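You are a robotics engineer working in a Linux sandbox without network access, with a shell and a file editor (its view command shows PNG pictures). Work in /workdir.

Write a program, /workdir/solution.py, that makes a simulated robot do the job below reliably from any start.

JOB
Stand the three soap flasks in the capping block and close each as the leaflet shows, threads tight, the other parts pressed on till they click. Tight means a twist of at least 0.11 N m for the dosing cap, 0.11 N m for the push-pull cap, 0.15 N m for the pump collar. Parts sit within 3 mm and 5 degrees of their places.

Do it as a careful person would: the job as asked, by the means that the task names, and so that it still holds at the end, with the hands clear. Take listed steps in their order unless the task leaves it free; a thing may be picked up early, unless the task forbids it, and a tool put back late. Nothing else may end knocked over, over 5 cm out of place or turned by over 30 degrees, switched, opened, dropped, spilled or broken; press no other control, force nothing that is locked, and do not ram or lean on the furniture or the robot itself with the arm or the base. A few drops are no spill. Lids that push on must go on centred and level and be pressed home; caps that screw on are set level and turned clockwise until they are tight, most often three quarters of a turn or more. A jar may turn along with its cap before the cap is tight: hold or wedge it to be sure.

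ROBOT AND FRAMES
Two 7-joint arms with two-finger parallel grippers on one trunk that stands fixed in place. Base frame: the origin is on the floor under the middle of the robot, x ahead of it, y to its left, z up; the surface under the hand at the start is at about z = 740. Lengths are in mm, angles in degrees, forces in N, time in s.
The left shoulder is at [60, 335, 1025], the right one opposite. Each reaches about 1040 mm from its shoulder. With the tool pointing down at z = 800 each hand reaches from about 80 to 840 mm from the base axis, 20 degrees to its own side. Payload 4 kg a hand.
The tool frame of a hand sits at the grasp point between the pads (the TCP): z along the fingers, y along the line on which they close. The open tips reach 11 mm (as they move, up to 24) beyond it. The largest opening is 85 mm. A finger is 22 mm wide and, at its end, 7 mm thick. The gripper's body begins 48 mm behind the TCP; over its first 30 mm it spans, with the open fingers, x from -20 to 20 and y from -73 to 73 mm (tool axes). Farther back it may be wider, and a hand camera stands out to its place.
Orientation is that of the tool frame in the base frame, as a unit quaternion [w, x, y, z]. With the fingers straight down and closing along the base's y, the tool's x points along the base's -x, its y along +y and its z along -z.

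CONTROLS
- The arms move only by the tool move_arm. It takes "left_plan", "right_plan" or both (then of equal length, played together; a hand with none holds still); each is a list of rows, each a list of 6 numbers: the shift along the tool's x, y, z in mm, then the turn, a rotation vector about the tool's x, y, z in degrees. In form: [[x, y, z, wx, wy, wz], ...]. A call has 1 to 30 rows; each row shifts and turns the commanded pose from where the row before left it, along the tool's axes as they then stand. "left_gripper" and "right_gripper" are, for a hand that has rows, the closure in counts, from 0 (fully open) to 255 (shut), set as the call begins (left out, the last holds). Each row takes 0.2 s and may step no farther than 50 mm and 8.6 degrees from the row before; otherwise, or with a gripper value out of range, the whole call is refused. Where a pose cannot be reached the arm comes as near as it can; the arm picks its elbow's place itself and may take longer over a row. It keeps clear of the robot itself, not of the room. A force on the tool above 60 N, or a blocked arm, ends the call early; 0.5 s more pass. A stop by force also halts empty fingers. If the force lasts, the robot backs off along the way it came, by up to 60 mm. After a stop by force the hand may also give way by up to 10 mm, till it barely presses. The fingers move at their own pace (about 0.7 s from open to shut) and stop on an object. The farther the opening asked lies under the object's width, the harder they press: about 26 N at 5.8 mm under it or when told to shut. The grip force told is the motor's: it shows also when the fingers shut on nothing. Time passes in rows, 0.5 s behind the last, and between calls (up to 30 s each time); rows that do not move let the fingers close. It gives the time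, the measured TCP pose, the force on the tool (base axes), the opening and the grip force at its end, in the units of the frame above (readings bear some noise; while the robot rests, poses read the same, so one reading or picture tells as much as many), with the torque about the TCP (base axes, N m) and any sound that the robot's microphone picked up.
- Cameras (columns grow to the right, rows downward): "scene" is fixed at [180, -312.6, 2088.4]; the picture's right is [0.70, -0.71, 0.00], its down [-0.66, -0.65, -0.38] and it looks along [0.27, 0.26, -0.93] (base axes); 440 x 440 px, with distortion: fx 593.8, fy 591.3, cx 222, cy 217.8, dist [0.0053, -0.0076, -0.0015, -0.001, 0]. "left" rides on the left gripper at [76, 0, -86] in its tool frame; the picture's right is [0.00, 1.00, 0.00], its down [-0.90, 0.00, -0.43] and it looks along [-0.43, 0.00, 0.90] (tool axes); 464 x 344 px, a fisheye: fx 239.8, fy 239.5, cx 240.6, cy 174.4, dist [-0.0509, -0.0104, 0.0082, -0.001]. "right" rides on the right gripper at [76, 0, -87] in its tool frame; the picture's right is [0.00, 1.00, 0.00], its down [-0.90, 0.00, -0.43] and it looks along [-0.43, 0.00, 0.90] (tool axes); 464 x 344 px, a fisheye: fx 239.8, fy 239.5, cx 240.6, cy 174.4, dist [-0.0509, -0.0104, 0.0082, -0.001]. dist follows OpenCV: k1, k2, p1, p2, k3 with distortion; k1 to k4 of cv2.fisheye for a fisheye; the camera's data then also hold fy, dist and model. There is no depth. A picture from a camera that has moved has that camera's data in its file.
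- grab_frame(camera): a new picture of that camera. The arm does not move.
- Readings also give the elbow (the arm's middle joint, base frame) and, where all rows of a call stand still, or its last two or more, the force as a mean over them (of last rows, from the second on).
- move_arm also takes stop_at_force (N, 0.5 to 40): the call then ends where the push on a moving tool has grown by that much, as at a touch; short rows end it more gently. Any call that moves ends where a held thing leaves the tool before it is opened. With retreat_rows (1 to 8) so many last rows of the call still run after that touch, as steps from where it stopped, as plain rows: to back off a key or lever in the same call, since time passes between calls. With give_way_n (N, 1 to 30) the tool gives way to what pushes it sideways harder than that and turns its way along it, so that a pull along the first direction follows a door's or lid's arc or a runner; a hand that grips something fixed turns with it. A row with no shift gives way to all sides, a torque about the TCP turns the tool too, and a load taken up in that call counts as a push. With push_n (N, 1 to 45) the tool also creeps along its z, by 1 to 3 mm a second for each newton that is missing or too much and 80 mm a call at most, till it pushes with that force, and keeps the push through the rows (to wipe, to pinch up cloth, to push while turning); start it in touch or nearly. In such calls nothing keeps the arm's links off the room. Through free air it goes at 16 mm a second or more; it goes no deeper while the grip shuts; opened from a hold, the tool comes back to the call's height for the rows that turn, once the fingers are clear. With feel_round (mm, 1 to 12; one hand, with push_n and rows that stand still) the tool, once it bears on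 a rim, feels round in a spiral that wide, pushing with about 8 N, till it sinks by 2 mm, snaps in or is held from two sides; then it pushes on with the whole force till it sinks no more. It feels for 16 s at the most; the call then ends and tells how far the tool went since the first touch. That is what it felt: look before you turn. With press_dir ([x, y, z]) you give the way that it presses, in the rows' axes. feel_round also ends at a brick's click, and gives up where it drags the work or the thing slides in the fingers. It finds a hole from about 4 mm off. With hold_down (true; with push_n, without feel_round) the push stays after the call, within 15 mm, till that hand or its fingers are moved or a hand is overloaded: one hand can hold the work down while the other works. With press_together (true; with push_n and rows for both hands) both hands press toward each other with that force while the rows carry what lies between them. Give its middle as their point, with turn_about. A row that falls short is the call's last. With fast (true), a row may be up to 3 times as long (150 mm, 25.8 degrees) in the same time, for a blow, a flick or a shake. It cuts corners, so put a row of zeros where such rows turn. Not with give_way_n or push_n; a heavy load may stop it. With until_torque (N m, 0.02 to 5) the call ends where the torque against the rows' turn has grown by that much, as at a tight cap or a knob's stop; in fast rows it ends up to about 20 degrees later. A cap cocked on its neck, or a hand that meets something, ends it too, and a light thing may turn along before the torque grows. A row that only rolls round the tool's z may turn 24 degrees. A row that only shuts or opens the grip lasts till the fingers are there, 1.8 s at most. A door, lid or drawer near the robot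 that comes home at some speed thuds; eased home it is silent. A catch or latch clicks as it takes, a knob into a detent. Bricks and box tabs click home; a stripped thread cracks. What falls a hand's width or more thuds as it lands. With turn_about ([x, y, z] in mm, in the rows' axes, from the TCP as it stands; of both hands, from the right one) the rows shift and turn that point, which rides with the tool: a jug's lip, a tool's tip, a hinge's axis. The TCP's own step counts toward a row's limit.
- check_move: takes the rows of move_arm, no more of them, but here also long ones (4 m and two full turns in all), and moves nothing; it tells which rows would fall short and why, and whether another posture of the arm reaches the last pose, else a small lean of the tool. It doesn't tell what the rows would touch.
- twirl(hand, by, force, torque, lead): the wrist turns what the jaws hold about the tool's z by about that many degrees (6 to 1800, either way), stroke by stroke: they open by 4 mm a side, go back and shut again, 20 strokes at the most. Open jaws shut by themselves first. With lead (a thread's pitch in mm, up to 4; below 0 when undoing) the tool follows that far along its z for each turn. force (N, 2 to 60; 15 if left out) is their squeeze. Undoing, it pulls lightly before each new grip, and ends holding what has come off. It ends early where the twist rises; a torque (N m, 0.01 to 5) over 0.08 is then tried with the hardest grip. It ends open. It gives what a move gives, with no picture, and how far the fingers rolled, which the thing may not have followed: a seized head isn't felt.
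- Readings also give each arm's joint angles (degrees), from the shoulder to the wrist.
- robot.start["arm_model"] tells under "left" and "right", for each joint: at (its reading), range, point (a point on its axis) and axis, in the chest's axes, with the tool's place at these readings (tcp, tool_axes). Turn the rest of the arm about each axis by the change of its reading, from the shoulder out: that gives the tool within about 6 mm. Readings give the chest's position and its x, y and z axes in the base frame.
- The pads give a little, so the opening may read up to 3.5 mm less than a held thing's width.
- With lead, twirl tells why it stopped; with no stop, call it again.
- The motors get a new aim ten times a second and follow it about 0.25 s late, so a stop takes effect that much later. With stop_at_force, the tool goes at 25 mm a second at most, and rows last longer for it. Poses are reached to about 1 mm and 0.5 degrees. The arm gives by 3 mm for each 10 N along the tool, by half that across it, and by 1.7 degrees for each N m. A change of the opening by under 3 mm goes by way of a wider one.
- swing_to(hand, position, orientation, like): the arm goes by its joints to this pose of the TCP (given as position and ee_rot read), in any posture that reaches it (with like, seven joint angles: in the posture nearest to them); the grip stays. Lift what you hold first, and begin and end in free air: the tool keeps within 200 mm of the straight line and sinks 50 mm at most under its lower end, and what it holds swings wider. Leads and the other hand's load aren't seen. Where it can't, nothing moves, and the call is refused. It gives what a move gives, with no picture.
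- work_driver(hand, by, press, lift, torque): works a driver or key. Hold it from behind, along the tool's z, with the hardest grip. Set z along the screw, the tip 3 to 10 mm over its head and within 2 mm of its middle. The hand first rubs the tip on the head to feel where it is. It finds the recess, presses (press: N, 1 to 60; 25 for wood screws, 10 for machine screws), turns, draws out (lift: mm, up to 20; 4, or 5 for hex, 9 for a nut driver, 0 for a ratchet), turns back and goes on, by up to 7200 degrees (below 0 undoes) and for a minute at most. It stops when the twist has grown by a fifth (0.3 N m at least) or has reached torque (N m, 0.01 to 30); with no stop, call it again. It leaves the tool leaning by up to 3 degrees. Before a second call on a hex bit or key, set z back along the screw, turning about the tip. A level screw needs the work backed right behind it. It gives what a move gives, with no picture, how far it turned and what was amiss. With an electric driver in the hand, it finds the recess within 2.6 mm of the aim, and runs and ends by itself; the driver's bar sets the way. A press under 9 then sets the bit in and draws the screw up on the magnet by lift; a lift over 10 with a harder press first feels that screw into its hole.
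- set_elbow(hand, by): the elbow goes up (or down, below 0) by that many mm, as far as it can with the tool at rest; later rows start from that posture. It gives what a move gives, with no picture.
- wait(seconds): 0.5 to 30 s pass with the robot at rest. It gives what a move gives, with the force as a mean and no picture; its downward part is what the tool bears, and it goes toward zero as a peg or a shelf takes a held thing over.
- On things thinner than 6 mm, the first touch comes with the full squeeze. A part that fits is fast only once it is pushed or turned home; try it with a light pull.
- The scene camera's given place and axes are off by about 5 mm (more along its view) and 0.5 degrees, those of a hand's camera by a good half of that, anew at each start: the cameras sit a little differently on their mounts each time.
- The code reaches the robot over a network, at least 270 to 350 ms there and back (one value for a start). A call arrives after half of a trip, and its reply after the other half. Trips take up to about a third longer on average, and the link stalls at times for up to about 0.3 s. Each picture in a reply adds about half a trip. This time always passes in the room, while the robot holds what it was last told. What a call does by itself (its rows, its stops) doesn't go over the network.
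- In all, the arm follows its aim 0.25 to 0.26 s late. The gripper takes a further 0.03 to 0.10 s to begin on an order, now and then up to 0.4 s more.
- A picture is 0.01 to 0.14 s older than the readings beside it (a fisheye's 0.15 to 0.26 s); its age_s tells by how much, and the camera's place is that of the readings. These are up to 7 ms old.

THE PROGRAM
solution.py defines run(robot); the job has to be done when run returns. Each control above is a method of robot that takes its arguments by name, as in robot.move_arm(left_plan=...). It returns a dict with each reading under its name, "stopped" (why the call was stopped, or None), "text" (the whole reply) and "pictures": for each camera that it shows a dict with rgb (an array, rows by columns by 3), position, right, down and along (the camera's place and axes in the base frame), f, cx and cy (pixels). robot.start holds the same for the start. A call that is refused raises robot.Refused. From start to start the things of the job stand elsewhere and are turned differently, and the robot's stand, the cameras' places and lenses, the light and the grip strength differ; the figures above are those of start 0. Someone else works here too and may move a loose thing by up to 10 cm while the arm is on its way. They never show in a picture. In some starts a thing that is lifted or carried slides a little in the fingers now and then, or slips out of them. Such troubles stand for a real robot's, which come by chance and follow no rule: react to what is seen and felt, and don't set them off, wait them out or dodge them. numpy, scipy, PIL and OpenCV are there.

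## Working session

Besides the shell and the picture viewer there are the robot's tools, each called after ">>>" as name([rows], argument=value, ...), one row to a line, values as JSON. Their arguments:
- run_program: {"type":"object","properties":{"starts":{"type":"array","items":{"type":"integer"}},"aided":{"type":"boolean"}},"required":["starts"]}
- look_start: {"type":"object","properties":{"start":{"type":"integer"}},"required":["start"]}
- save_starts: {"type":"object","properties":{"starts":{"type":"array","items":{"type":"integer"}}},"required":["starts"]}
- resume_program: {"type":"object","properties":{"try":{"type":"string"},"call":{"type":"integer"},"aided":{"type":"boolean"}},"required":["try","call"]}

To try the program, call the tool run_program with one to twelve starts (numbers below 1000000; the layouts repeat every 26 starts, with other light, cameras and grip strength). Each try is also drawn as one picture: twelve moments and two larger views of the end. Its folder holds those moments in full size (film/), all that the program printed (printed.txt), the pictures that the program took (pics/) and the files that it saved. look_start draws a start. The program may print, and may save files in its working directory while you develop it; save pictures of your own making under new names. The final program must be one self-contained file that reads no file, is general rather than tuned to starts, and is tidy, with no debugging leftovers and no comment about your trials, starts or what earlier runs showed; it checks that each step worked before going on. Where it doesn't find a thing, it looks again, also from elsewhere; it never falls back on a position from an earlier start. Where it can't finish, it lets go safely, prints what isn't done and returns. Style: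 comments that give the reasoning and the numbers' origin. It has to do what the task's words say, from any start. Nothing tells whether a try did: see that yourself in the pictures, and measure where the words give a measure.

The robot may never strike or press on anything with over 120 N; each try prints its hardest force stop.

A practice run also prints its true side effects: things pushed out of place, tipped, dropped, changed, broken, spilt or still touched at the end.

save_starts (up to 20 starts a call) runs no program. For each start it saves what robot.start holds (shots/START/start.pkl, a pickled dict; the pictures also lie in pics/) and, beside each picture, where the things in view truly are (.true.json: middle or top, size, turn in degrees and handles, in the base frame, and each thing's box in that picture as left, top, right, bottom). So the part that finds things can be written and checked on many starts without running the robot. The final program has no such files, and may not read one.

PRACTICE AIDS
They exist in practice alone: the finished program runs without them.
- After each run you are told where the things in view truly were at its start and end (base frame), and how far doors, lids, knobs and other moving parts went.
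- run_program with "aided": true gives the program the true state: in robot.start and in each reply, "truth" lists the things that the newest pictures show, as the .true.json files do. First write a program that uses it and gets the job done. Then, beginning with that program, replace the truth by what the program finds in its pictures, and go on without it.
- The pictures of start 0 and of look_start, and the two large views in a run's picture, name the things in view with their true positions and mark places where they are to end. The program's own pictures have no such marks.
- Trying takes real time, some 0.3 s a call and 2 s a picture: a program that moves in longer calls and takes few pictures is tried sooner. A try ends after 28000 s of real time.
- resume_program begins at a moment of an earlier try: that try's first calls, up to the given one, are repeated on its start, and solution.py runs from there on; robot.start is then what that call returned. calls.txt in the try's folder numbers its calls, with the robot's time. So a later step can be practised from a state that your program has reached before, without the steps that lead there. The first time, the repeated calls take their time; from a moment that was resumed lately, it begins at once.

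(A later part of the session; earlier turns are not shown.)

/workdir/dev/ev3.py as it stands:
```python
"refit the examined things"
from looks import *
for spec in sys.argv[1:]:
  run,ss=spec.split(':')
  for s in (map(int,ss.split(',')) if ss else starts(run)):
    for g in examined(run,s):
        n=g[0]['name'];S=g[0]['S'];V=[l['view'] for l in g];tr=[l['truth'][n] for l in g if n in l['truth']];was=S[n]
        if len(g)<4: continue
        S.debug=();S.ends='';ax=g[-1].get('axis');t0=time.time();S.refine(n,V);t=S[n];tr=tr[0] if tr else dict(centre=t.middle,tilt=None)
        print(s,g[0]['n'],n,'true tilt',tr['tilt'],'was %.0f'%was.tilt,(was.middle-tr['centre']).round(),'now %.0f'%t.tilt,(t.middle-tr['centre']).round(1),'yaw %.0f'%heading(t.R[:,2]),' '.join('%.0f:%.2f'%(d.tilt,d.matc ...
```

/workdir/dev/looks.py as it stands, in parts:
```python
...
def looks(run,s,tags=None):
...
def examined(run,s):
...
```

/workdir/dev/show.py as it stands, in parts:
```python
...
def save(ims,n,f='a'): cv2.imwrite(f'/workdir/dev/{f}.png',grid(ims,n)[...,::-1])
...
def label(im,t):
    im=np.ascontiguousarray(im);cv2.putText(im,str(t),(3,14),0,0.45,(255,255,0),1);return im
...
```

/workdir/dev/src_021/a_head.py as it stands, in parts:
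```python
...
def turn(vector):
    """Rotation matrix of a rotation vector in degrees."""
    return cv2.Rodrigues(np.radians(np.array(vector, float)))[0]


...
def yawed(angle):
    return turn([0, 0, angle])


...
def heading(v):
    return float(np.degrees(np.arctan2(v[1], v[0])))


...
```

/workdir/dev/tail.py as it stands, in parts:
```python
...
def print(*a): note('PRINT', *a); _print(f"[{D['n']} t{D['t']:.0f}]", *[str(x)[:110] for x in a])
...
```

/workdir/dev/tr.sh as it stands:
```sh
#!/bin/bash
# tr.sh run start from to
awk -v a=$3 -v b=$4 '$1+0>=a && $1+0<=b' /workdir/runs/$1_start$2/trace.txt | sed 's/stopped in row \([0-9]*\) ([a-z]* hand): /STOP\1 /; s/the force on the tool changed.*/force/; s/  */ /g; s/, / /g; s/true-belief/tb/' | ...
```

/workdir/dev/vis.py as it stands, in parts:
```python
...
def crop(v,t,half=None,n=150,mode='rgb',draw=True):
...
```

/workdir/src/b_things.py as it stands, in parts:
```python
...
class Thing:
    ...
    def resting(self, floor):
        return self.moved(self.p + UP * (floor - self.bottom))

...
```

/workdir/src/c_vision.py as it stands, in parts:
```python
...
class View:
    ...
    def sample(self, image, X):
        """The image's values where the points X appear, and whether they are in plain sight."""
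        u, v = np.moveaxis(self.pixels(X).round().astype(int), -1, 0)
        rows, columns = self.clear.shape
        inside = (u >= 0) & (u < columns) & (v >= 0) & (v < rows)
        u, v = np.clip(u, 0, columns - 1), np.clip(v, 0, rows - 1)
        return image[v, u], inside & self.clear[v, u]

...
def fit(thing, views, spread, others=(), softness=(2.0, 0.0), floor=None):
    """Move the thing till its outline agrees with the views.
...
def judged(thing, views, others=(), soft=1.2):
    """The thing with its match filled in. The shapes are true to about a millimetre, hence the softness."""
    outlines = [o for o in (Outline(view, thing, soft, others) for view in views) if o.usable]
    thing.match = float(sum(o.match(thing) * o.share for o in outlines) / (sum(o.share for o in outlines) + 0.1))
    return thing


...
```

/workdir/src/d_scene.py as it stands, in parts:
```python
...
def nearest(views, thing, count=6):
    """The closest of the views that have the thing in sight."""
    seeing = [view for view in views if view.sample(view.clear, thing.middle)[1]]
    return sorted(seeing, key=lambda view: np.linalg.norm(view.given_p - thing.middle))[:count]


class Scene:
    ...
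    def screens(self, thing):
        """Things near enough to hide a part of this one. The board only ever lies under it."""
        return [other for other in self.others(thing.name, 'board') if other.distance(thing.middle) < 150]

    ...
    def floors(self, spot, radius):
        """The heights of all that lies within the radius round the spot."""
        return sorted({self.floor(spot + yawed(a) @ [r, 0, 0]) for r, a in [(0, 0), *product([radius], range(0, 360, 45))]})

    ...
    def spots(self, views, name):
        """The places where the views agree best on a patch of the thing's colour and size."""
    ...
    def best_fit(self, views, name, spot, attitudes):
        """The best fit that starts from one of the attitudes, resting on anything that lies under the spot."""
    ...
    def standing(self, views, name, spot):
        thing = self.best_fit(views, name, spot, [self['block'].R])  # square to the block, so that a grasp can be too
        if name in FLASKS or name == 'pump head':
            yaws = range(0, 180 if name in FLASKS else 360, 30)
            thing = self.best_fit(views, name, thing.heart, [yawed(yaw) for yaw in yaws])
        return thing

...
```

>>> run_program(starts=[0,2,5,11,12,15], aided=true)

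```text
start 0: the program ran to its end; ended at 1350 s after 526 calls; force stops 0; side effects: none; picture: runs/025_start0/film.png
truly, at the start (base frame, mm): laundry soap flask middle [619.0, 311.0, 800.0], turned -8.0 degrees; dish soap flask middle [510.0, 414.0, 800.0], turned -93.0 degrees; hand soap flask middle [706.0, 233.0, 800.0], turned -177.0 degrees; pump body middle [701.0, -259.0, 811.0], turned -90.0 degrees; pouring insert middle [708.0, 84.0, 753.0], turned -89.0 degrees; dosing cap middle [800.0, -216.0, 760.0], turned 60.0 degrees; push-pull cap middle [363.0, -44.0, 758.0], turned -80.0 degrees; push-pull nozzle middle [457.0, 15.0, 749.0], turned -148.0 degrees; dust cover middle [471.0, 100.0, 754.0], turned -159.0 degrees; pump collar middle [591.0, -338.0, 749.0], turned 144.0 degrees; pump head middle [559.0, -267.0, 762.0], turned -105.0 degrees; closure board middle [633.0, -197.0, 789.0], turned -90.0 degrees
truly, at the end (base frame, mm): laundry soap flask middle [610.0, 185.0, 808.0], turned -90.0 degrees; dish soap flask middle [611.0, 100.0, 808.0], turned -91.0 degrees; hand soap flask middle [610.0, 16.0, 808.0], turned 89.0 degrees; pump body middle [610.0, 16.0, 841.0], turned -90.0 degrees; dosing cap middle [610.0, 185.0, 874.0], turned -121.0 degrees; push-pull cap middle [611.0, 100.0, 871.0], turned 68.0 degrees; dust cover middle [611.0, 100.0, 886.0], turned 170.0 degrees; pump collar middle [610.0, 16.0, 864.0], turned 4.0 degrees; pump head middle [619.0, 18.0, 899.0], turned 104.0 degrees; closure board middle [633.0, -197.0, 789.0], turned -90.0 degrees
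[42 t135] DROP blue flask [615.  204.8 808.6]
[44 t137] blue flask: the blue flask slid so far that the fingers hold it by another part
[213 t564] DROP nozzle [460.5  11.  849. ]
[215 t566] nozzle: the nozzle slipped out of the fingers
[257 t671] nozzle: the nozzle slid so far that the fingers hold it by another part
[258 t672] nozzle: the nozzle slipped out of the fingers
[364 t928] dust cover: the dust cover is not where it was
[436 t1107] DROP collar [ 600.6 -337.1  844.9]
[438 t1109] collar: the collar slipped out of the fingers
[526 t1349] The three flasks stand in the block and are closed.

start 2: the program ran to its end; ended at 3454 s after 1416 calls; force stops 0; side effects: none; picture: runs/025_start2/film.png
truly, at the start (base frame, mm): laundry soap flask middle [758.0, 361.0, 800.0], turned -147.0 degrees; dish soap flask middle [698.0, 189.0, 800.0], turned 116.0 degrees; hand soap flask middle [621.0, 321.0, 800.0], turned -78.0 degrees; pump body middle [701.0, -359.0, 811.0], turned -90.0 degrees; pouring insert middle [491.0, -368.0, 753.0], turned -46.0 degrees; dosing cap middle [699.0, -121.0, 760.0], turned 37.0 degrees; push-pull cap middle [653.0, -484.0, 758.0], turned 162.0 degrees; push-pull nozzle middle [486.0, -297.0, 749.0], turned 99.0 degrees; dust cover middle [466.0, -60.0, 754.0], turned -56.0 degrees; pump collar middle [856.0, -193.0, 749.0], turned 6.0 degrees; pump head middle [606.0, -351.0, 762.0], turned 104.0 degrees; closure board middle [633.0, -297.0, 789.0], turned -90.0 degrees
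truly, at the end (base frame, mm): laundry soap flask middle [610.0, 84.0, 808.0], turned -88.0 degrees; dish soap flask middle [611.0, 0.0, 808.0], turned 88.0 degrees; hand soap flask middle [610.0, -85.0, 808.0], turned -91.0 degrees; pump body middle [701.0, -359.0, 811.0], turned -90.0 degrees; pouring insert middle [476.0, -140.0, 751.0], turned -47.0 degrees; dosing cap middle [699.0, -121.0, 760.0], turned 37.0 degrees; push-pull cap middle [653.0, -484.0, 758.0], turned 162.0 degrees; push-pull nozzle middle [486.0, -297.0, 749.0], turned 99.0 degrees; dust cover middle [466.0, -60.0, 754.0], turned -56.0 degrees; pump collar middle [856.0, -193.0, 749.0], turned 6.0 degrees; pump head middle [606.0, -351.0, 762.0], turned 104.0 degrees; closure board middle [633.0, -297.0, 789.0], turned -90.0 degrees
[76 t216] DROP insert [ 495.1 -364.3  908.7]
[78 t219] insert: the insert slipped out of the fingers
[256 t651] insert: the insert could not be gripped as it has to be
[434 t1106] insert: the insert could not be gripped as it has to be
[612 t1550] insert: the insert could not be gripped as it has to be
[688 t1769] insert: the fingers met something on the way down to the insert
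[929 t2337] insert: the insert could not be gripped as it has to be
[1172 t2885] insert: the insert could not be gripped as it has to be
[1414 t3448] insert: the insert could not be gripped as it has to be
[1416 t3454] Not done: insert, dosing cap, push-pull cap, nozzle, dust cover, pump, collar, pump head.

start 5: the program ran to its end; ended at 1097 s after 399 calls; force stops 0; side effects: none; picture: runs/025_start5/film.png
truly, at the start (base frame, mm): laundry soap flask middle [672.0, 270.0, 800.0], turned -123.0 degrees; dish soap flask middle [714.0, 442.0, 800.0], turned -149.0 degrees; hand soap flask middle [421.0, 321.0, 800.0], turned -145.0 degrees; pump body middle [746.0, -318.0, 811.0], turned -93.0 degrees; pouring insert middle [579.0, 114.0, 753.0], turned -112.0 degrees; dosing cap middle [587.0, -334.0, 770.0], turned 110.0 degrees; push-pull cap middle [895.0, -388.0, 758.0], turned -26.0 degrees; push-pull nozzle middle [928.0, -202.0, 749.0], turned 176.0 degrees; dust cover middle [583.0, 18.0, 754.0], turned -16.0 degrees; pump collar middle [485.0, -289.0, 749.0], turned -147.0 degrees; pump head middle [638.0, -112.0, 752.0], turned -123.0 degrees; closure board middle [681.0, -253.0, 789.0], turned -93.0 degrees
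truly, at the end (base frame, mm): laundry soap flask middle [659.0, 136.0, 808.0], turned -90.0 degrees; dish soap flask middle [661.0, 50.0, 808.0], turned 90.0 degrees; hand soap flask middle [660.0, -35.0, 808.0], turned -90.0 degrees; pump body middle [659.0, -35.0, 841.0], turned -84.0 degrees; dosing cap middle [659.0, 136.0, 874.0], turned -13.0 degrees; push-pull cap middle [661.0, 50.0, 871.0], turned -97.0 degrees; dust cover middle [661.0, 50.0, 886.0], turned -21.0 degrees; pump collar middle [660.0, -35.0, 864.0], turned 82.0 degrees; pump head middle [650.0, -35.0, 899.0], turned -90.0 degrees; closure board middle [682.0, -254.0, 789.0], turned -93.0 degrees
[101 t325] DROP dosing cap [ 591.6 -336.3  927.2]
[103 t328] dosing cap: the dosing cap slipped out of the fingers
[239 t680] DROP dust cover [584.4  27.1 849. ]
[241 t683] dust cover: the dust cover slipped out of the fingers
[302 t849] DROP pump [ 747.6 -321.2  869.6]
[304 t852] pump: the pump slipped out of the fingers
[399 t1097] The three flasks stand in the block and are closed.

start 11: the program ran to its end; ended at 1016 s after 402 calls; force stops 0; side effects: none; picture: runs/025_start11/film.png
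truly, at the start (base frame, mm): laundry soap flask middle [675.0, 203.0, 800.0], turned -51.0 degrees; dish soap flask middle [522.0, 204.0, 800.0], turned -152.0 degrees; hand soap flask middle [556.0, 378.0, 800.0], turned -71.0 degrees; pump body middle [691.0, -347.0, 811.0], turned -86.0 degrees; pouring insert middle [466.0, -356.0, 753.0], turned -165.0 degrees; dosing cap middle [832.0, -463.0, 760.0], turned -137.0 degrees; push-pull cap middle [444.0, -49.0, 758.0], turned 91.0 degrees; push-pull nozzle middle [424.0, -413.0, 749.0], turned 154.0 degrees; dust cover middle [827.0, -330.0, 754.0], turned 98.0 degrees; pump collar middle [489.0, 9.0, 749.0], turned -64.0 degrees; pump head middle [612.0, -193.0, 762.0], turned -122.0 degrees; closure board middle [619.0, -289.0, 789.0], turned -86.0 degrees
truly, at the end (base frame, mm): laundry soap flask middle [609.0, 84.0, 808.0], turned -90.0 degrees; dish soap flask middle [610.0, 0.0, 808.0], turned -90.0 degrees; hand soap flask middle [611.0, -85.0, 808.0], turned -91.0 degrees; pump body middle [611.0, -84.0, 841.0], turned -48.0 degrees; dosing cap middle [609.0, 84.0, 874.0], turned 84.0 degrees; push-pull cap middle [610.0, 0.0, 871.0], turned -111.0 degrees; dust cover middle [610.0, 0.0, 886.0], turned 137.0 degrees; pump collar middle [611.0, -85.0, 864.0], turned 99.0 degrees; pump head middle [601.0, -84.0, 899.0], turned -91.0 degrees; closure board middle [618.0, -289.0, 789.0], turned -87.0 degrees
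[73 t213] DROP green flask [523.7 204.5 841.3]
[75 t215] green flask: the green flask slipped out of the fingers
[185 t489] push-pull cap: the push-pull cap is not where it was
[274 t708] DROP pump [ 690.8 -349.2  865.1]
[276 t710] pump: the pump slipped out of the fingers
[320 t814] DROP collar [492.1  12.2 814. ]
[322 t816] collar: the collar slipped out of the fingers
[402 t1016] The three flasks stand in the block and are closed.

start 12: the program ran to its end; ended at 1018 s after 412 calls; force stops 0; side effects: none; picture: runs/025_start12/film.png
truly, at the start (base frame, mm): laundry soap flask middle [742.0, 204.0, 800.0], turned 14.0 degrees; dish soap flask middle [539.0, 174.0, 800.0], turned 157.0 degrees; hand soap flask middle [561.0, 60.0, 800.0], turned -44.0 degrees; pump body middle [751.0, -309.0, 811.0], turned -90.0 degrees; pouring insert middle [707.0, -94.0, 753.0], turned 124.0 degrees; dosing cap middle [928.0, -297.0, 760.0], turned 31.0 degrees; push-pull cap middle [631.0, -276.0, 768.0], turned -108.0 degrees; push-pull nozzle middle [557.0, -74.0, 749.0], turned 94.0 degrees; dust cover middle [485.0, -6.0, 754.0], turned -99.0 degrees; pump collar middle [538.0, -320.0, 749.0], turned 45.0 degrees; pump head middle [771.0, -26.0, 752.0], turned -62.0 degrees; closure board middle [683.0, -247.0, 789.0], turned -90.0 degrees
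truly, at the end (base frame, mm): laundry soap flask middle [660.0, 134.0, 808.0], turned -90.0 degrees; dish soap flask middle [661.0, 49.0, 808.0], turned 90.0 degrees; hand soap flask middle [661.0, -34.0, 808.0], turned -89.0 degrees; pump body middle [660.0, -34.0, 841.0], turned -74.0 degrees; dosing cap middle [660.0, 134.0, 874.0], turned -104.0 degrees; push-pull cap middle [661.0, 49.0, 871.0], turned -179.0 degrees; dust cover middle [661.0, 49.0, 886.0], turned -94.0 degrees; pump collar middle [661.0, -34.0, 864.0], turned -102.0 degrees; pump head middle [650.0, -34.0, 899.0], turned -90.0 degrees; closure board middle [683.0, -247.0, 789.0], turned -90.0 degrees
[89 t242] DROP pink flask [561.8  61.6 873.9]
[91 t245] pink flask: the pink flask slipped out of the fingers
[136 t366] DROP insert [ 482.2 -102.4  868.5]
[138 t368] insert: the insert slipped out of the fingers
[279 t708] DROP dust cover [486.8  -9.5 920.4]
[281 t710] dust cover: the dust cover slipped out of the fingers
[412 t1018] The three flasks stand in the block and are closed.

start 15: the program ran to its end; ended at 1774 s after 643 calls; force stops 0; side effects: none; picture: runs/025_start15/film.png
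truly, at the start (base frame, mm): laundry soap flask middle [582.0, 410.0, 800.0], turned -25.0 degrees; dish soap flask middle [543.0, 281.0, 800.0], turned 114.0 degrees; hand soap flask middle [691.0, 379.0, 800.0], turned 4.0 degrees; pump body middle [701.0, -259.0, 811.0], turned -90.0 degrees; pouring insert middle [513.0, -308.0, 753.0], turned 29.0 degrees; dosing cap middle [851.0, -96.0, 760.0], turned 97.0 degrees; push-pull cap middle [726.0, -341.0, 758.0], turned 118.0 degrees; push-pull nozzle middle [522.0, 82.0, 749.0], turned -162.0 degrees; dust cover middle [681.0, -8.0, 754.0], turned -157.0 degrees; pump collar middle [471.0, -232.0, 749.0], turned -119.0 degrees; pump head middle [626.0, -359.0, 752.0], turned -31.0 degrees; closure board middle [633.0, -197.0, 789.0], turned -90.0 degrees; closure leaflet middle [867.0, 180.0, 873.0], turned -82.0 degrees
truly, at the end (base frame, mm): laundry soap flask middle [610.0, 185.0, 808.0], turned -90.0 degrees; dish soap flask middle [611.0, 100.0, 808.0], turned 90.0 degrees; hand soap flask middle [610.0, 15.0, 808.0], turned -91.0 degrees; pump body middle [610.0, 15.0, 841.0], turned -90.0 degrees; dosing cap middle [610.0, 185.0, 874.0], turned -55.0 degrees; push-pull cap middle [611.0, 100.0, 871.0], turned -22.0 degrees; dust cover middle [611.0, 100.0, 886.0], turned -144.0 degrees; pump collar middle [610.0, 15.0, 864.0], turned 74.0 degrees; pump head middle [689.0, -462.0, 748.0], turned 84.0 degrees; closure board middle [633.0, -197.0, 789.0], turned -90.0 degrees
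[145 t377] DROP push-pull cap [ 729.4 -342.   827.7]
[147 t379] push-pull cap: the push-pull cap slipped out of the fingers
[216 t568] DROP nozzle [527.5  80.3 813.1]
[218 t570] nozzle: the nozzle slipped out of the fingers
[337 t864] DROP pump head [ 636.6 -349.7  874.1]
[339 t867] pump head: the pump head slipped out of the fingers
[385 t1008] pump head: the fingers closed to 0 mm, which is not the pump head
[426 t1134] pump head: the pump head is not where it was
[472 t1265] pump head: the fingers closed to 0 mm, which is not the pump head
[511 t1390] pump head: the pump head is not where it was
[557 t1526] pump head: the fingers closed to 0 mm, which is not the pump head
[597 t1648] pump head: the pump head is not where it was
[641 t1769] pump head: the fingers closed to 0 mm, which is not the pump head
[643 t1774] Not done: pump head.
```

```bash
cd /workdir && dev/tr.sh 025 0 495 530 165 | grep -v "set_open\|travel<" | tail -32; echo; dev/tr.sh 025 0 38 62 150 | grep -v "overview"
```

```text
495 t1270 . mo r twist<screw 24 [611.3 13.6 885.7] e [-1. -1.8 0.1] F [-1.9 -0.4 2.2] Tz 0.03 w 32.8 26.0 
495 t1270 TWIST 192
497 t1277 . mo r regrip<screw 25 [611.6 7.6 884.8] e [ 0.8 -3.6 -0.8] F [-0.2 -0.3 0.4] Tz 0.02 w 43.9 0.1 
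498 t1278 . sw r regrip<screw 0 [611.0 13.3 885.4] e [-0.4 -0.1 -0.2] F [0.0 0.7 -0.4] Tz 0.01 w 43.9 0.0 
500 t1285 . mo r twist<screw 24 [610.9 15.1 885.1] e [-1.7 1. 1.7] F [-2.8 -0.5 4.6] Tz -0.01 w 31.4 25.7 
500 t1285 TWIST 192
502 t1292 . mo r regrip<screw 24 [608.8 16.6 882.9] e [ 0.4 0.6 -0.5] F [-0.3 0.0 0.0] Tz 0.02 w 44.9 0.0 
503 t1294 . sw r regrip<screw 0 [610.4 15.2 883.4] e [-0.2 -0. -0. ] F [-0.4 -0.1 0.5] Tz -0.01 w 44.9 0.0 
505 t1299 . mo r twist<screw 24 [611.1 15.5 882.2] e [0.7 0.4 0.9] F [-0.1 0.2 -0.4] Tz -0.01 w 31.5 25.8 STOP18 the torque grew by the amount asked; the commanded p
505 t1299 TWIST 137
506 t1301 . mo r twist<tighten 4 [611.2 15.1 882.3] e [ 0.1 -0.4 0.1] F [1.7 2.1 2.8] Tz 0.15 w 31.5 25.9 
506 t1301 TORQUE 0.15
507 t1302 . mo r twist<tighten 4 [611.2 15.0 882.3] e [ 0.1 -0.5 0.1] F [0.7 0.2 0.6] Tz 0.32 w 31.5 25.7 
507 t1302 TORQUE 0.32
508 t1304 . mo r twist<screw 4 [611.9 15.5 882.1] e [ 0.8 -0. -0.1] F [0.1 0.1 0.9] Tz 0.04 w 31.5 25.5 
510 t1307 . mo r rise<let_go 2 [610.7 14.8 921.2] e [-0.4 -0.7 0.1] F [-0.6 0.4 0.4] Tz -0.01 w 45.0 0.2 
510 t1307 == MOUNT pump head
510 t1307 PICK pump head right lean 0/0 cost 7 open 40 from [ 567.2 -268.3 749.5] tilt 0 to [610.8 16. 887. ] held [ 0. 0. 37.6]
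514 t1316 LOOK sight pump head tb [ 1. -0.2 0.5] tool [ 0.9 -0.4 -0.5] tilt 0 yaw -105.0 foot 750.0
514 t1316 TRACK pump head match 0.56 ('err' array([-1.5 0.3 -0.5]))
515 t1317 . sw r take_hold<pick 0 [567.2 -268.6 805.9] e [ 0.1 -0.3 -0.6] F [0.1 -0.5 -0.6] Tz 0.02 w 39.8 0.1 
516 t1319 . mo r take_hold<pick 5 [566.7 -267.3 787.6] e [-0.4 1. 0.5] F [0.1 0.3 0.5] Tz -0.01 w 39.8 0.1 
518 t1322 . mo r rise<pick 2 [565.7 -266.8 822.9] e [-1.4 1.5 1.4] F [0.1 -0.3 0.5] Tz 0.04 w 26.0 25.8 
521 t1336 . sw r set_on<mount 0 [612.0 16.0 949.8] e [ 0.4 -0. 0.7] F [0.5 -0.5 0.6] Tz -0.02 w 25.7 25.3 
522 t1343 . mo r bear_down<set_on 30 [612.3 15.8 924.2] e [ 0.7 -0.2 11.1] F [0.3 -0.7 0.8] Tz -0.02 w 25.7 25.4 snap STOP30 force
524 t1345 . mo r rise<let_go 2 [612.0 14.9 957.6] e [-0.3 -0.9 -0.6] F [1.2 0.1 0.0] Tz -0.02 w 39.5 0.1 
525 t1345 LOOK confirm pump head tb [-1.8 -0.3 0. ] tool [ 1.8 -0.3 0. ] tilt 0 yaw 104.0 foot 887.0
525 t1345 TRACK pump head match 0.67 ('err' array([ 0.1 1.6 -0. ]))
526 t1349 . sw r park<withdraw 0 [399.9 -350.5 1070.1] e [-0.1 -0.5 0.1] F [-1.3 -0.4 -0.3] Tz 0.02 w 39.5 0.1 
526 t1349 PRINT The three flasks stand in the block and are closed.
526 t1349 END cpu 168

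38 t124 . sw l take_hold<pick 0 [618.7 311.1 892.8] e [-0.2 -0.4 -0.2] F [-0.1 -0.6 -0.2] Tz 0.02 w 48.3 0.1 
39 t128 . mo l take_hold<pick 18 [619.1 311.8 822.6] e [0.2 0.3 0.5] F [0.2 0.0 -0.2] Tz 0.0 w 48.3 0.0 
40 t129 . mo l set_opening<grip 1 [619.0 311.8 822.5] e [0.1 0.3 0.4] F [-0.6 0.9 -0.2] Tz -0.01 w 34.5 25.0 
41 t131 . mo l rise<pick 5 [620.1 310.4 908.3] e [ 1.2 -1.1 0.3] F [0.6 0.6 -1.3] Tz 0.05 w 34.5 25.9 
42 t135 . sw l mount<do 0 [615.0 204.3 891.2] e [ 0.4 0.1 -0.5] F [0.6 -0.2 -1.6] Tz 0.0 w 34.5 25.8 
42 t135 PRINT DROP blue flask [615. 204.8 808.6]
43 t136 . mo l set_opening<mount 1 [615.0 204.3 891.7] e [ 0.4 0.1 -0. ] F [-0.6 -0.3 -0.1] Tz 0.03 w 42.7 0.1 
44 t137 . mo l set_opening<mount 1 [615.1 204.1 892.3] e [ 0.5 -0.1 0.6] F [0.4 0.0 1.9] Tz 0.03 w 31.3 25.6 
44 t137 PRINT blue flask: the blue flask slid so far that the fingers hold it by another part
45 t139 . mo l rise<free_hands 1 [614.1 203.6 909.7] e [-0.5 -0.6 1. ] F [0.3 -1.0 -1.4] Tz 0.0 w 31.3 25.6 
46 t143 . sw l travel<set_down 0 [459.6 220.0 899.6] e [-0.4 0.1 -0.4] F [0.2 -0.6 -2.4] Tz -0.04 w 31.3 25.6 
47 t144 . sw l travel<set_down 0 [460.9 219.6 856.3] e [ 0.9 -0.3 3.7] F [-0.3 0.3 7.7] Tz -0.03 w 31.3 25.5 
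48 t145 . mo l bear_down<set_down 22 [461.1 219.6 856.4] e [ 1.1 -0.3 45.8] F [-0.1 -0.3 0.2] Tz 0.03 w 31.3 25.9 STOP2 force
49 t146 . mo l set_opening<release 1 [460.7 219.7 856.4] e [-0.4 0.1 0. ] F [0.0 0.2 -0.2] Tz 0.0 w 47.7 0.0 
50 t148 . mo l rise<let_go 5 [461.0 221.6 942.0] e [-0.1 2. 0.2] F [0.3 -0.6 -0.1] Tz -0.01 w 47.7 0.0 
51 t151 . sw l park<search 0 [399.7 450.9 1069.9] e [-0.3 0.9 -0.1] F [-0.2 -0.6 0.6] Tz -0.03 w 47.7 0.1 
```

```bash
cd /workdir && dev/tr.sh 025 0 245 300 165 | grep -v "set_open\|travel<\|overview\|TRACK" | head -24; echo; dev/tr.sh 025 2 78 260 150 | grep "PICK\|LOOK sight"; cd dev; python ev3.py 025:2 | head -12 | cut -c1-140;  python ev3.py 025:15 | cut -c1-140
```

```text
246 t652 LOOK close_ups nozzle tb [ 0.1 -0.9 -0. ] tool [ 0.7 -0.1 -0.6] tilt 0 yaw -154.0 foot 740.0
249 t658 LOOK close_ups nozzle tb [ 0.1 -0.9 -0. ] tool [0.9 0.3 0.1] tilt 0 yaw -154.0 foot 740.0
249 t658 == MOUNT nozzle
249 t658 PICK nozzle left lean 0/0 cost 1 open 32 from [458.8 10.7 740. ] tilt 0 to [610.5 100.7 876. ] held [ 0. 0. 28.]
252 t662 LOOK sight nozzle tb [ 0.2 -0.7 -0. ] tool [ 0.7 -0. -0. ] tilt 0 yaw -154.0 foot 740.0
253 t664 . sw l take_hold<pick 0 [458.8 10.5 790.8] e [ 0.1 -0.1 -0.2] F [0.0 0.2 0.0] Tz 0.03 w 32.0 0.0 
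254 t666 . mo l take_hold<pick 6 [459.3 11.3 768.4] e [0.6 0.7 0.4] F [0.0 0.7 0.2] Tz -0.03 w 32.0 0.0 
256 t668 . mo l rise<pick 2 [457.9 11.0 806.4] e [-0.8 0.4 0.4] F [-0.1 0.0 0.0] Tz 0.02 w 17.2 25.8 
257 t671 PRINT nozzle: the nozzle slid so far that the fingers hold it by another part
258 t672 . mo l rise<free_hands 1 [457.8 10.4 984.3] e [ -0.1 -0.6 -12.7] F [-0.1 0.5 2.1] Tz 0.02 w 0.0 21.5 STOP1 the held thing left the tool; the commanded pose 
258 t672 PRINT nozzle: the nozzle slipped out of the fingers
259 t675 . sw l park<search 0 [400.6 449.2 1070.4] e [ 0.6 -0.8 0.4] F [-0.1 -0.7 0.0] Tz -0.05 w 0.0 21.7 
282 t738 LOOK close_ups nozzle tb [-0.5 -0.9 -0. ] tool [-0.7 -0.5 0.6] tilt 180 yaw 36.0 foot 740.0
285 t747 LOOK close_ups nozzle tb [-0.5 -0.9 -0. ] tool [ 0.5 -0.9 -0.2] tilt 180 yaw 36.0 foot 740.0
288 t754 LOOK close_ups nozzle tb [-0.5 -0.9 -0. ] tool [ 0.7 0.5 -0.6] tilt 180 yaw 36.0 foot 740.0
291 t759 LOOK close_ups nozzle tb [-0.5 -0.9 -0. ] tool [0.3 1. 0. ] tilt 180 yaw 36.0 foot 740.0
291 t759 == MOUNT nozzle
291 t759 PICK nozzle right lean 50/40 cost 23 open 32 from [427.1 71.5 758. ] tilt 180 to [466.9 14.2 749.2] held [ 5.4 0. 19.5]
293 t766 . sw l park<travel 0 [399.7 450.5 1070.5] e [-0.3 0.5 0.5] F [-0.3 -0.5 0.1] Tz 0.0 w 84.9 0.1 
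295 t770 LOOK sight nozzle tb [-0.1 -0.5 -0. ] tool [0.2 0.4 0.3] tilt 180 yaw 36.0 foot 740.0
296 t771 . sw r take_hold<pick 0 [415.2 85.2 791.4] e [-0.3 0.2 0.2] F [-0.1 -0.2 -0.6] Tz -0.03 w 32.0 0.1 
297 t774 . mo r take_hold<pick 7 [415.1 85.7 767.4] e [-0.4 0.7 1. ] F [0.1 0.9 -0.6] Tz 0.01 w 32.0 0.1 
299 t776 . mo r rise<pick 2 [415.1 87.8 805.7] e [-0.4 2.8 -0.5] F [-0.4 -0.5 -1.0] Tz 0.01 w 16.8 25.2 

2 103 insert true tilt 108 was 109 [ 1. -1.  0.] now 109 [ 0.2 -0.9  0.5] yaw -74 0:0.62 109:0.92   1s
2 121 insert true tilt 108 was 109 [ 2. -1.  0.] now 109 [ 0.2 -0.8  0.5] yaw -75 0:0.63 109:0.94   1s
2 139 insert true tilt 108 was 109 [ 2. -1.  0.] now 109 [ 0.4 -0.7  0.5] yaw -75 0:0.62 109:0.93   2s
2 157 insert true tilt 108 was 109 [ 2. -1.  0.] now 109 [ 0.6 -0.6  0.5] yaw -76 0:0.63 109:0.93   2s
2 175 insert true tilt 108 was 109 [ 3. -1.  0.] now 109 [ 0.6 -0.7  0.5] yaw -75 0:0.64 109:0.93   2s
2 193 insert true tilt 108 was 109 [ 3. -1.  0.] now 109 [ 0.8 -0.9  0.5] yaw -75 0:0.63 109:0.92   1s
2 211 insert true tilt 108 was 109 [ 3. -1.  0.] now 109 [ 1.1 -0.9  0.5] yaw -76 0:0.62 109:0.92   2s
2 229 insert true tilt 108 was 109 [ 2. -1.  0.] now 109 [-0.  -0.7  0.5] yaw -76 0:0.63 109:0.94   2s
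2 247 insert true tilt 108 was 109 [ 2. -1.  0.] now 109 [ 0.2 -0.9  0.5] yaw -75 0:0.63 109:0.92   2s
2 281 insert true tilt 108 was 109 [ 0. -1.  0.] now 109 [ 0.1 -0.9  0.5] yaw -76 0:0.63 109:0.92   2s
2 299 insert true tilt 108 was 109 [ 2. -1.  0.] now 109 [ 0.1 -1.   0.5] yaw -76 0:0.63 109:0.94   2s
2 317 insert true tilt 108 was 109 [ 2. -1.  0.] now 109 [ 0.1 -1.1  0.5] yaw -76 0:0.63 109:0.93   2s
15 243 nozzle true tilt 0 was 0 [-0. -0.  0.] now 0 [-0.2 -0.2  0. ] yaw -48 0:0.92 90:0.76 -3.2  1s
15 364 pump head true tilt 73 was 0 [-12.   3.   4.] now 0 [-10.5   1.9   4. ] yaw 0 0:0.47 180:0.44   2s
15 410 pump head true tilt 73 was 0 [-13.   3.   4.] now 0 [-10.4   1.4   4. ] yaw 0 0:0.44 180:0.45   2s
15 451 pump head true tilt 73 was 0 [-13.   3.   4.] now 0 [-10.8   1.2   4. ] yaw 0 0:0.47 73:0.36   2s
15 497 pump head true tilt 73 was 0 [-12.   1.   4.] now 0 [-10.4  -0.7   4. ] yaw 0 0:0.49 73:0.38   2s
15 538 pump head true tilt 73 was 0 [-12.   1.   4.] now 0 [-10.4  -0.7   4. ] yaw 0 0:0.50 73:0.37   2s
15 583 pump head true tilt 73 was 0 [-8. -2.  4.] now 0 [-8.1 -4.4  4. ] yaw 0 0:0.44 73:0.35   2s
15 622 pump head true tilt 73 was 0 [-8. -2.  4.] now 0 [-8.  -4.5  4. ] yaw 0 0:0.44 180:0.40   2s
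```

```bash
cd /workdir/dev; cat > /tmp/v.py <<'E'
import sys;sys.path.insert(0,'/workdir/dev')
from looks import *
a=[];b=[]
def add(l,t):
    v=l['view']
    if not v.sample(v.clear,t.middle)[1] or np.linalg.norm(v.given_p-t.middle)>520: return
    a.append(show.label(crop(v,t,half=45,n=130,draw=False),f"{l['s']} {l['n']} {l['tag'][:4]}"));b.append(crop(v,t,half=45,n=130,mode='l'))
L=list(looks('025',0));t=L[-2]['S']['pump head']
for l in L:
    if l['tag']=='overview' and 440<l['n']<470: add(l,t)
add(L[-2],t);add(L[-1],L[-1]['S']['pump head'])
print(len(a))
L=list(looks('025',15));t=[l for l in L if l['n']>=380][0]['S']['pump head']
for l in L:
    if 340<l['n']<385: add(l,t)
n=10
while len(a)%n: a.append(a[0]*0);b.append(b[0]*0)
show.save(sum([a[i:i+n]+b[i:i+n] for i in range(0,len(a),n)],[]),n)
E
python /tmp/v.py; grep -h "PICK\|PRINT" ../runs/025_start2/trace.txt | sed -n 6,16p | cut -c1-150
```

```text
6
78 t219 PRINT insert: the insert slipped out of the fingers
256 t651 PRINT insert: the insert could not be gripped as it has to be
434 t1106 PRINT insert: the insert could not be gripped as it has to be
612 t1550 PRINT insert: the insert could not be gripped as it has to be
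682 t1745 PICK insert right lean 19/0 cost 29 open 22 from [ 510.  -385.1  755.9] tilt 109 to [ 493.5 -140.   753. ] held [24.  0. 23.]
688 t1769 PRINT insert: the fingers met something on the way down to the insert
722 t1865 PICK insert right lean 19/0 cost 33 open 22 from [ 509.6 -384.9  755.9] tilt 109 to [ 493.5 -140.   753. ] held [24.  0. 23.]
747 t1934 PICK insert left lean 19/0 cost 4 open 30 from [ 488.9 -139.9  755.9] tilt 109 to [ 493.5 -140.   753. ] held [-24.   0.  22.]
773 t1994 PICK insert left lean 19/0 cost 3 open 30 from [ 488.6 -140.   755.9] tilt 109 to [ 493.5 -140.   753. ] held [-24.   0.  22.]
799 t2051 PICK insert left lean 19/0 cost 3 open 30 from [ 487.9 -133.2  755.9] tilt 109 to [ 493.5 -140.   753. ] held [-24.   0.  22.]
825 t2107 PICK insert left lean 19/0 cost 3 open 30 from [ 488.  -140.4  755.9] tilt 109 to [ 493.5 -140.   753. ] held [-24.   0.  22.]
```

View /workdir/dev/a.png

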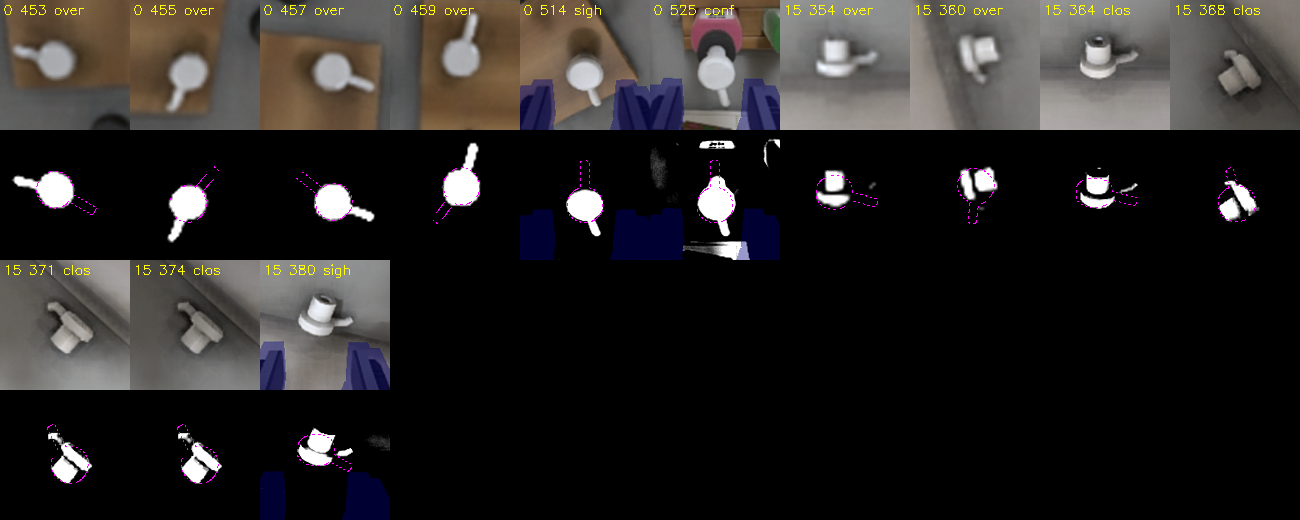

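```bash
cd /workdir/dev; cat > /tmp/v.py <<'E'
import sys;sys.path.insert(0,'/workdir/dev')
from looks import *
L=list(looks('025',0));V=[l['view'] for l in L[:8]];S=L[8]['S'];n='pump head';t=S[n];print(t.p,heading(t.R[:,0]),t.match)
sp=S.spots(V,n);print(sp)
u=S.best_fit(V,n,sp[0],[S['block'].R]);print(u.p,heading(u.R[:,0]),u.match,S.floors(u.heart,12.5))
vs=nearest(V,u)
for fl in S.floors(u.heart,12.5):
  for soft in (3,1.2): print(fl,soft,[round(judged(Thing(n,np.r_[u.p[:2],fl],yawed(y)),vs[:3],S.screens(u),soft).match,2) for y in range(0,360,30)])
print(S.standing(V,n,sp[0]).match,heading(S.standing(V,n,sp[0]).R[:,0]))
for l in L:
    if l['n']>30 and l['tag'] in('sight',): print(l['n'],round(heading(l['S'][n].R[:,0])),round(l['S'][n].match,2),end='; ')
print()
g=[g for g in examined('025',15) if g[0]['name']==n][0];V=[l['view'] for l in g];S=g[0]['S'];print(g[0]['truth'][n])
res=[]
for yaw in range(0,360,30):
  for roll in (73,-73):
    R=yawed(yaw)@turn([0,73,0])@yawed(roll);t=Thing(n,S[n].heart-R[:,2]*12,R).resting(740)
    f=fit(t,V,(15,15,0,0,0,30),(),(3,1.5,0));res.append((f.match,yaw,roll,f))
res.sort(key=lambda r:-r[0])
for r in res[:3]:
    f=fit(r[3],V,(5,5,0,20,20,20),(),(1.5,0),740);print(r[:3],r[3].p,r[3].middle,'free',f.match,f.tilt,f.R[2],f.p)
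show.save([crop(l['view'],res[0][3],half=35,n=200) for l in g],4)
E
python /tmp/v.py
```

```text
[ 567.22 -268.3   749.5 ] -33.15060247041655 0.7038218379020691
[array([ 564. , -276. ,  759.4]), array([1076. ,  492. ,  759.4]), array([1076. ,  464. ,  759.4])]
[ 567.28 -268.4   749.5 ] -18.814852127897524 0.6925848722457886 [np.float64(749.5)]
749.5 3 [0.84, 0.82, 0.82, 0.81, 0.81, 0.82, 0.83, 0.82, 0.83, 0.82, 0.83, 0.83]
749.5 1.2 [0.67, 0.67, 0.66, 0.65, 0.64, 0.6, 0.61, 0.65, 0.66, 0.66, 0.67, 0.67]
0.706352949142456 -119.23029431272384
37 -33 0.7; 74 -33 0.7; 87 -33 0.7; 102 -33 0.7; 118 -33 0.7; 134 -33 0.7; 172 -33 0.7; 208 -33 0.7; 252 -33 0.7; 295 -33 0.7; 322 -33 0.7; 349 -33 0.7; 364 -33 0.7; 401 -33 0.7; 416 -33 0.7; 431 -33 0.7; 476 -33 0.7; 514 -33 0.7; 
{'name': 'pump head', 'centre': [691.0, -464.0, 748.0], 'size': [26.0, 45.0, 24.0], 'yaw': 41.0, 'tilt': 73, 'foot_top_z': [726.0, 770.0]}
(0.6400089263916016, 300, 73) [ 683.15 -451.95  746.98] [ 683.17 -463.42  750.49] free 0.658844530582428 76.33025232290818 [-0.42  0.88  0.24] [ 682.74 -450.8   751.3 ]
(0.6335891485214233, 270, 73) [ 683.18 -451.89  746.98] [ 683.18 -463.37  750.49] free 0.6750050783157349 76.48146125054647 [-0.42  0.88  0.23] [ 682.72 -450.63  751.38]
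(0.6222681403160095, 240, 73) [ 683.29 -451.9   746.98] [ 683.26 -463.38  750.49] free 0.6667242050170898 75.24324343519399 [-0.43  0.87  0.25] [ 682.46 -450.77  751.31]
```

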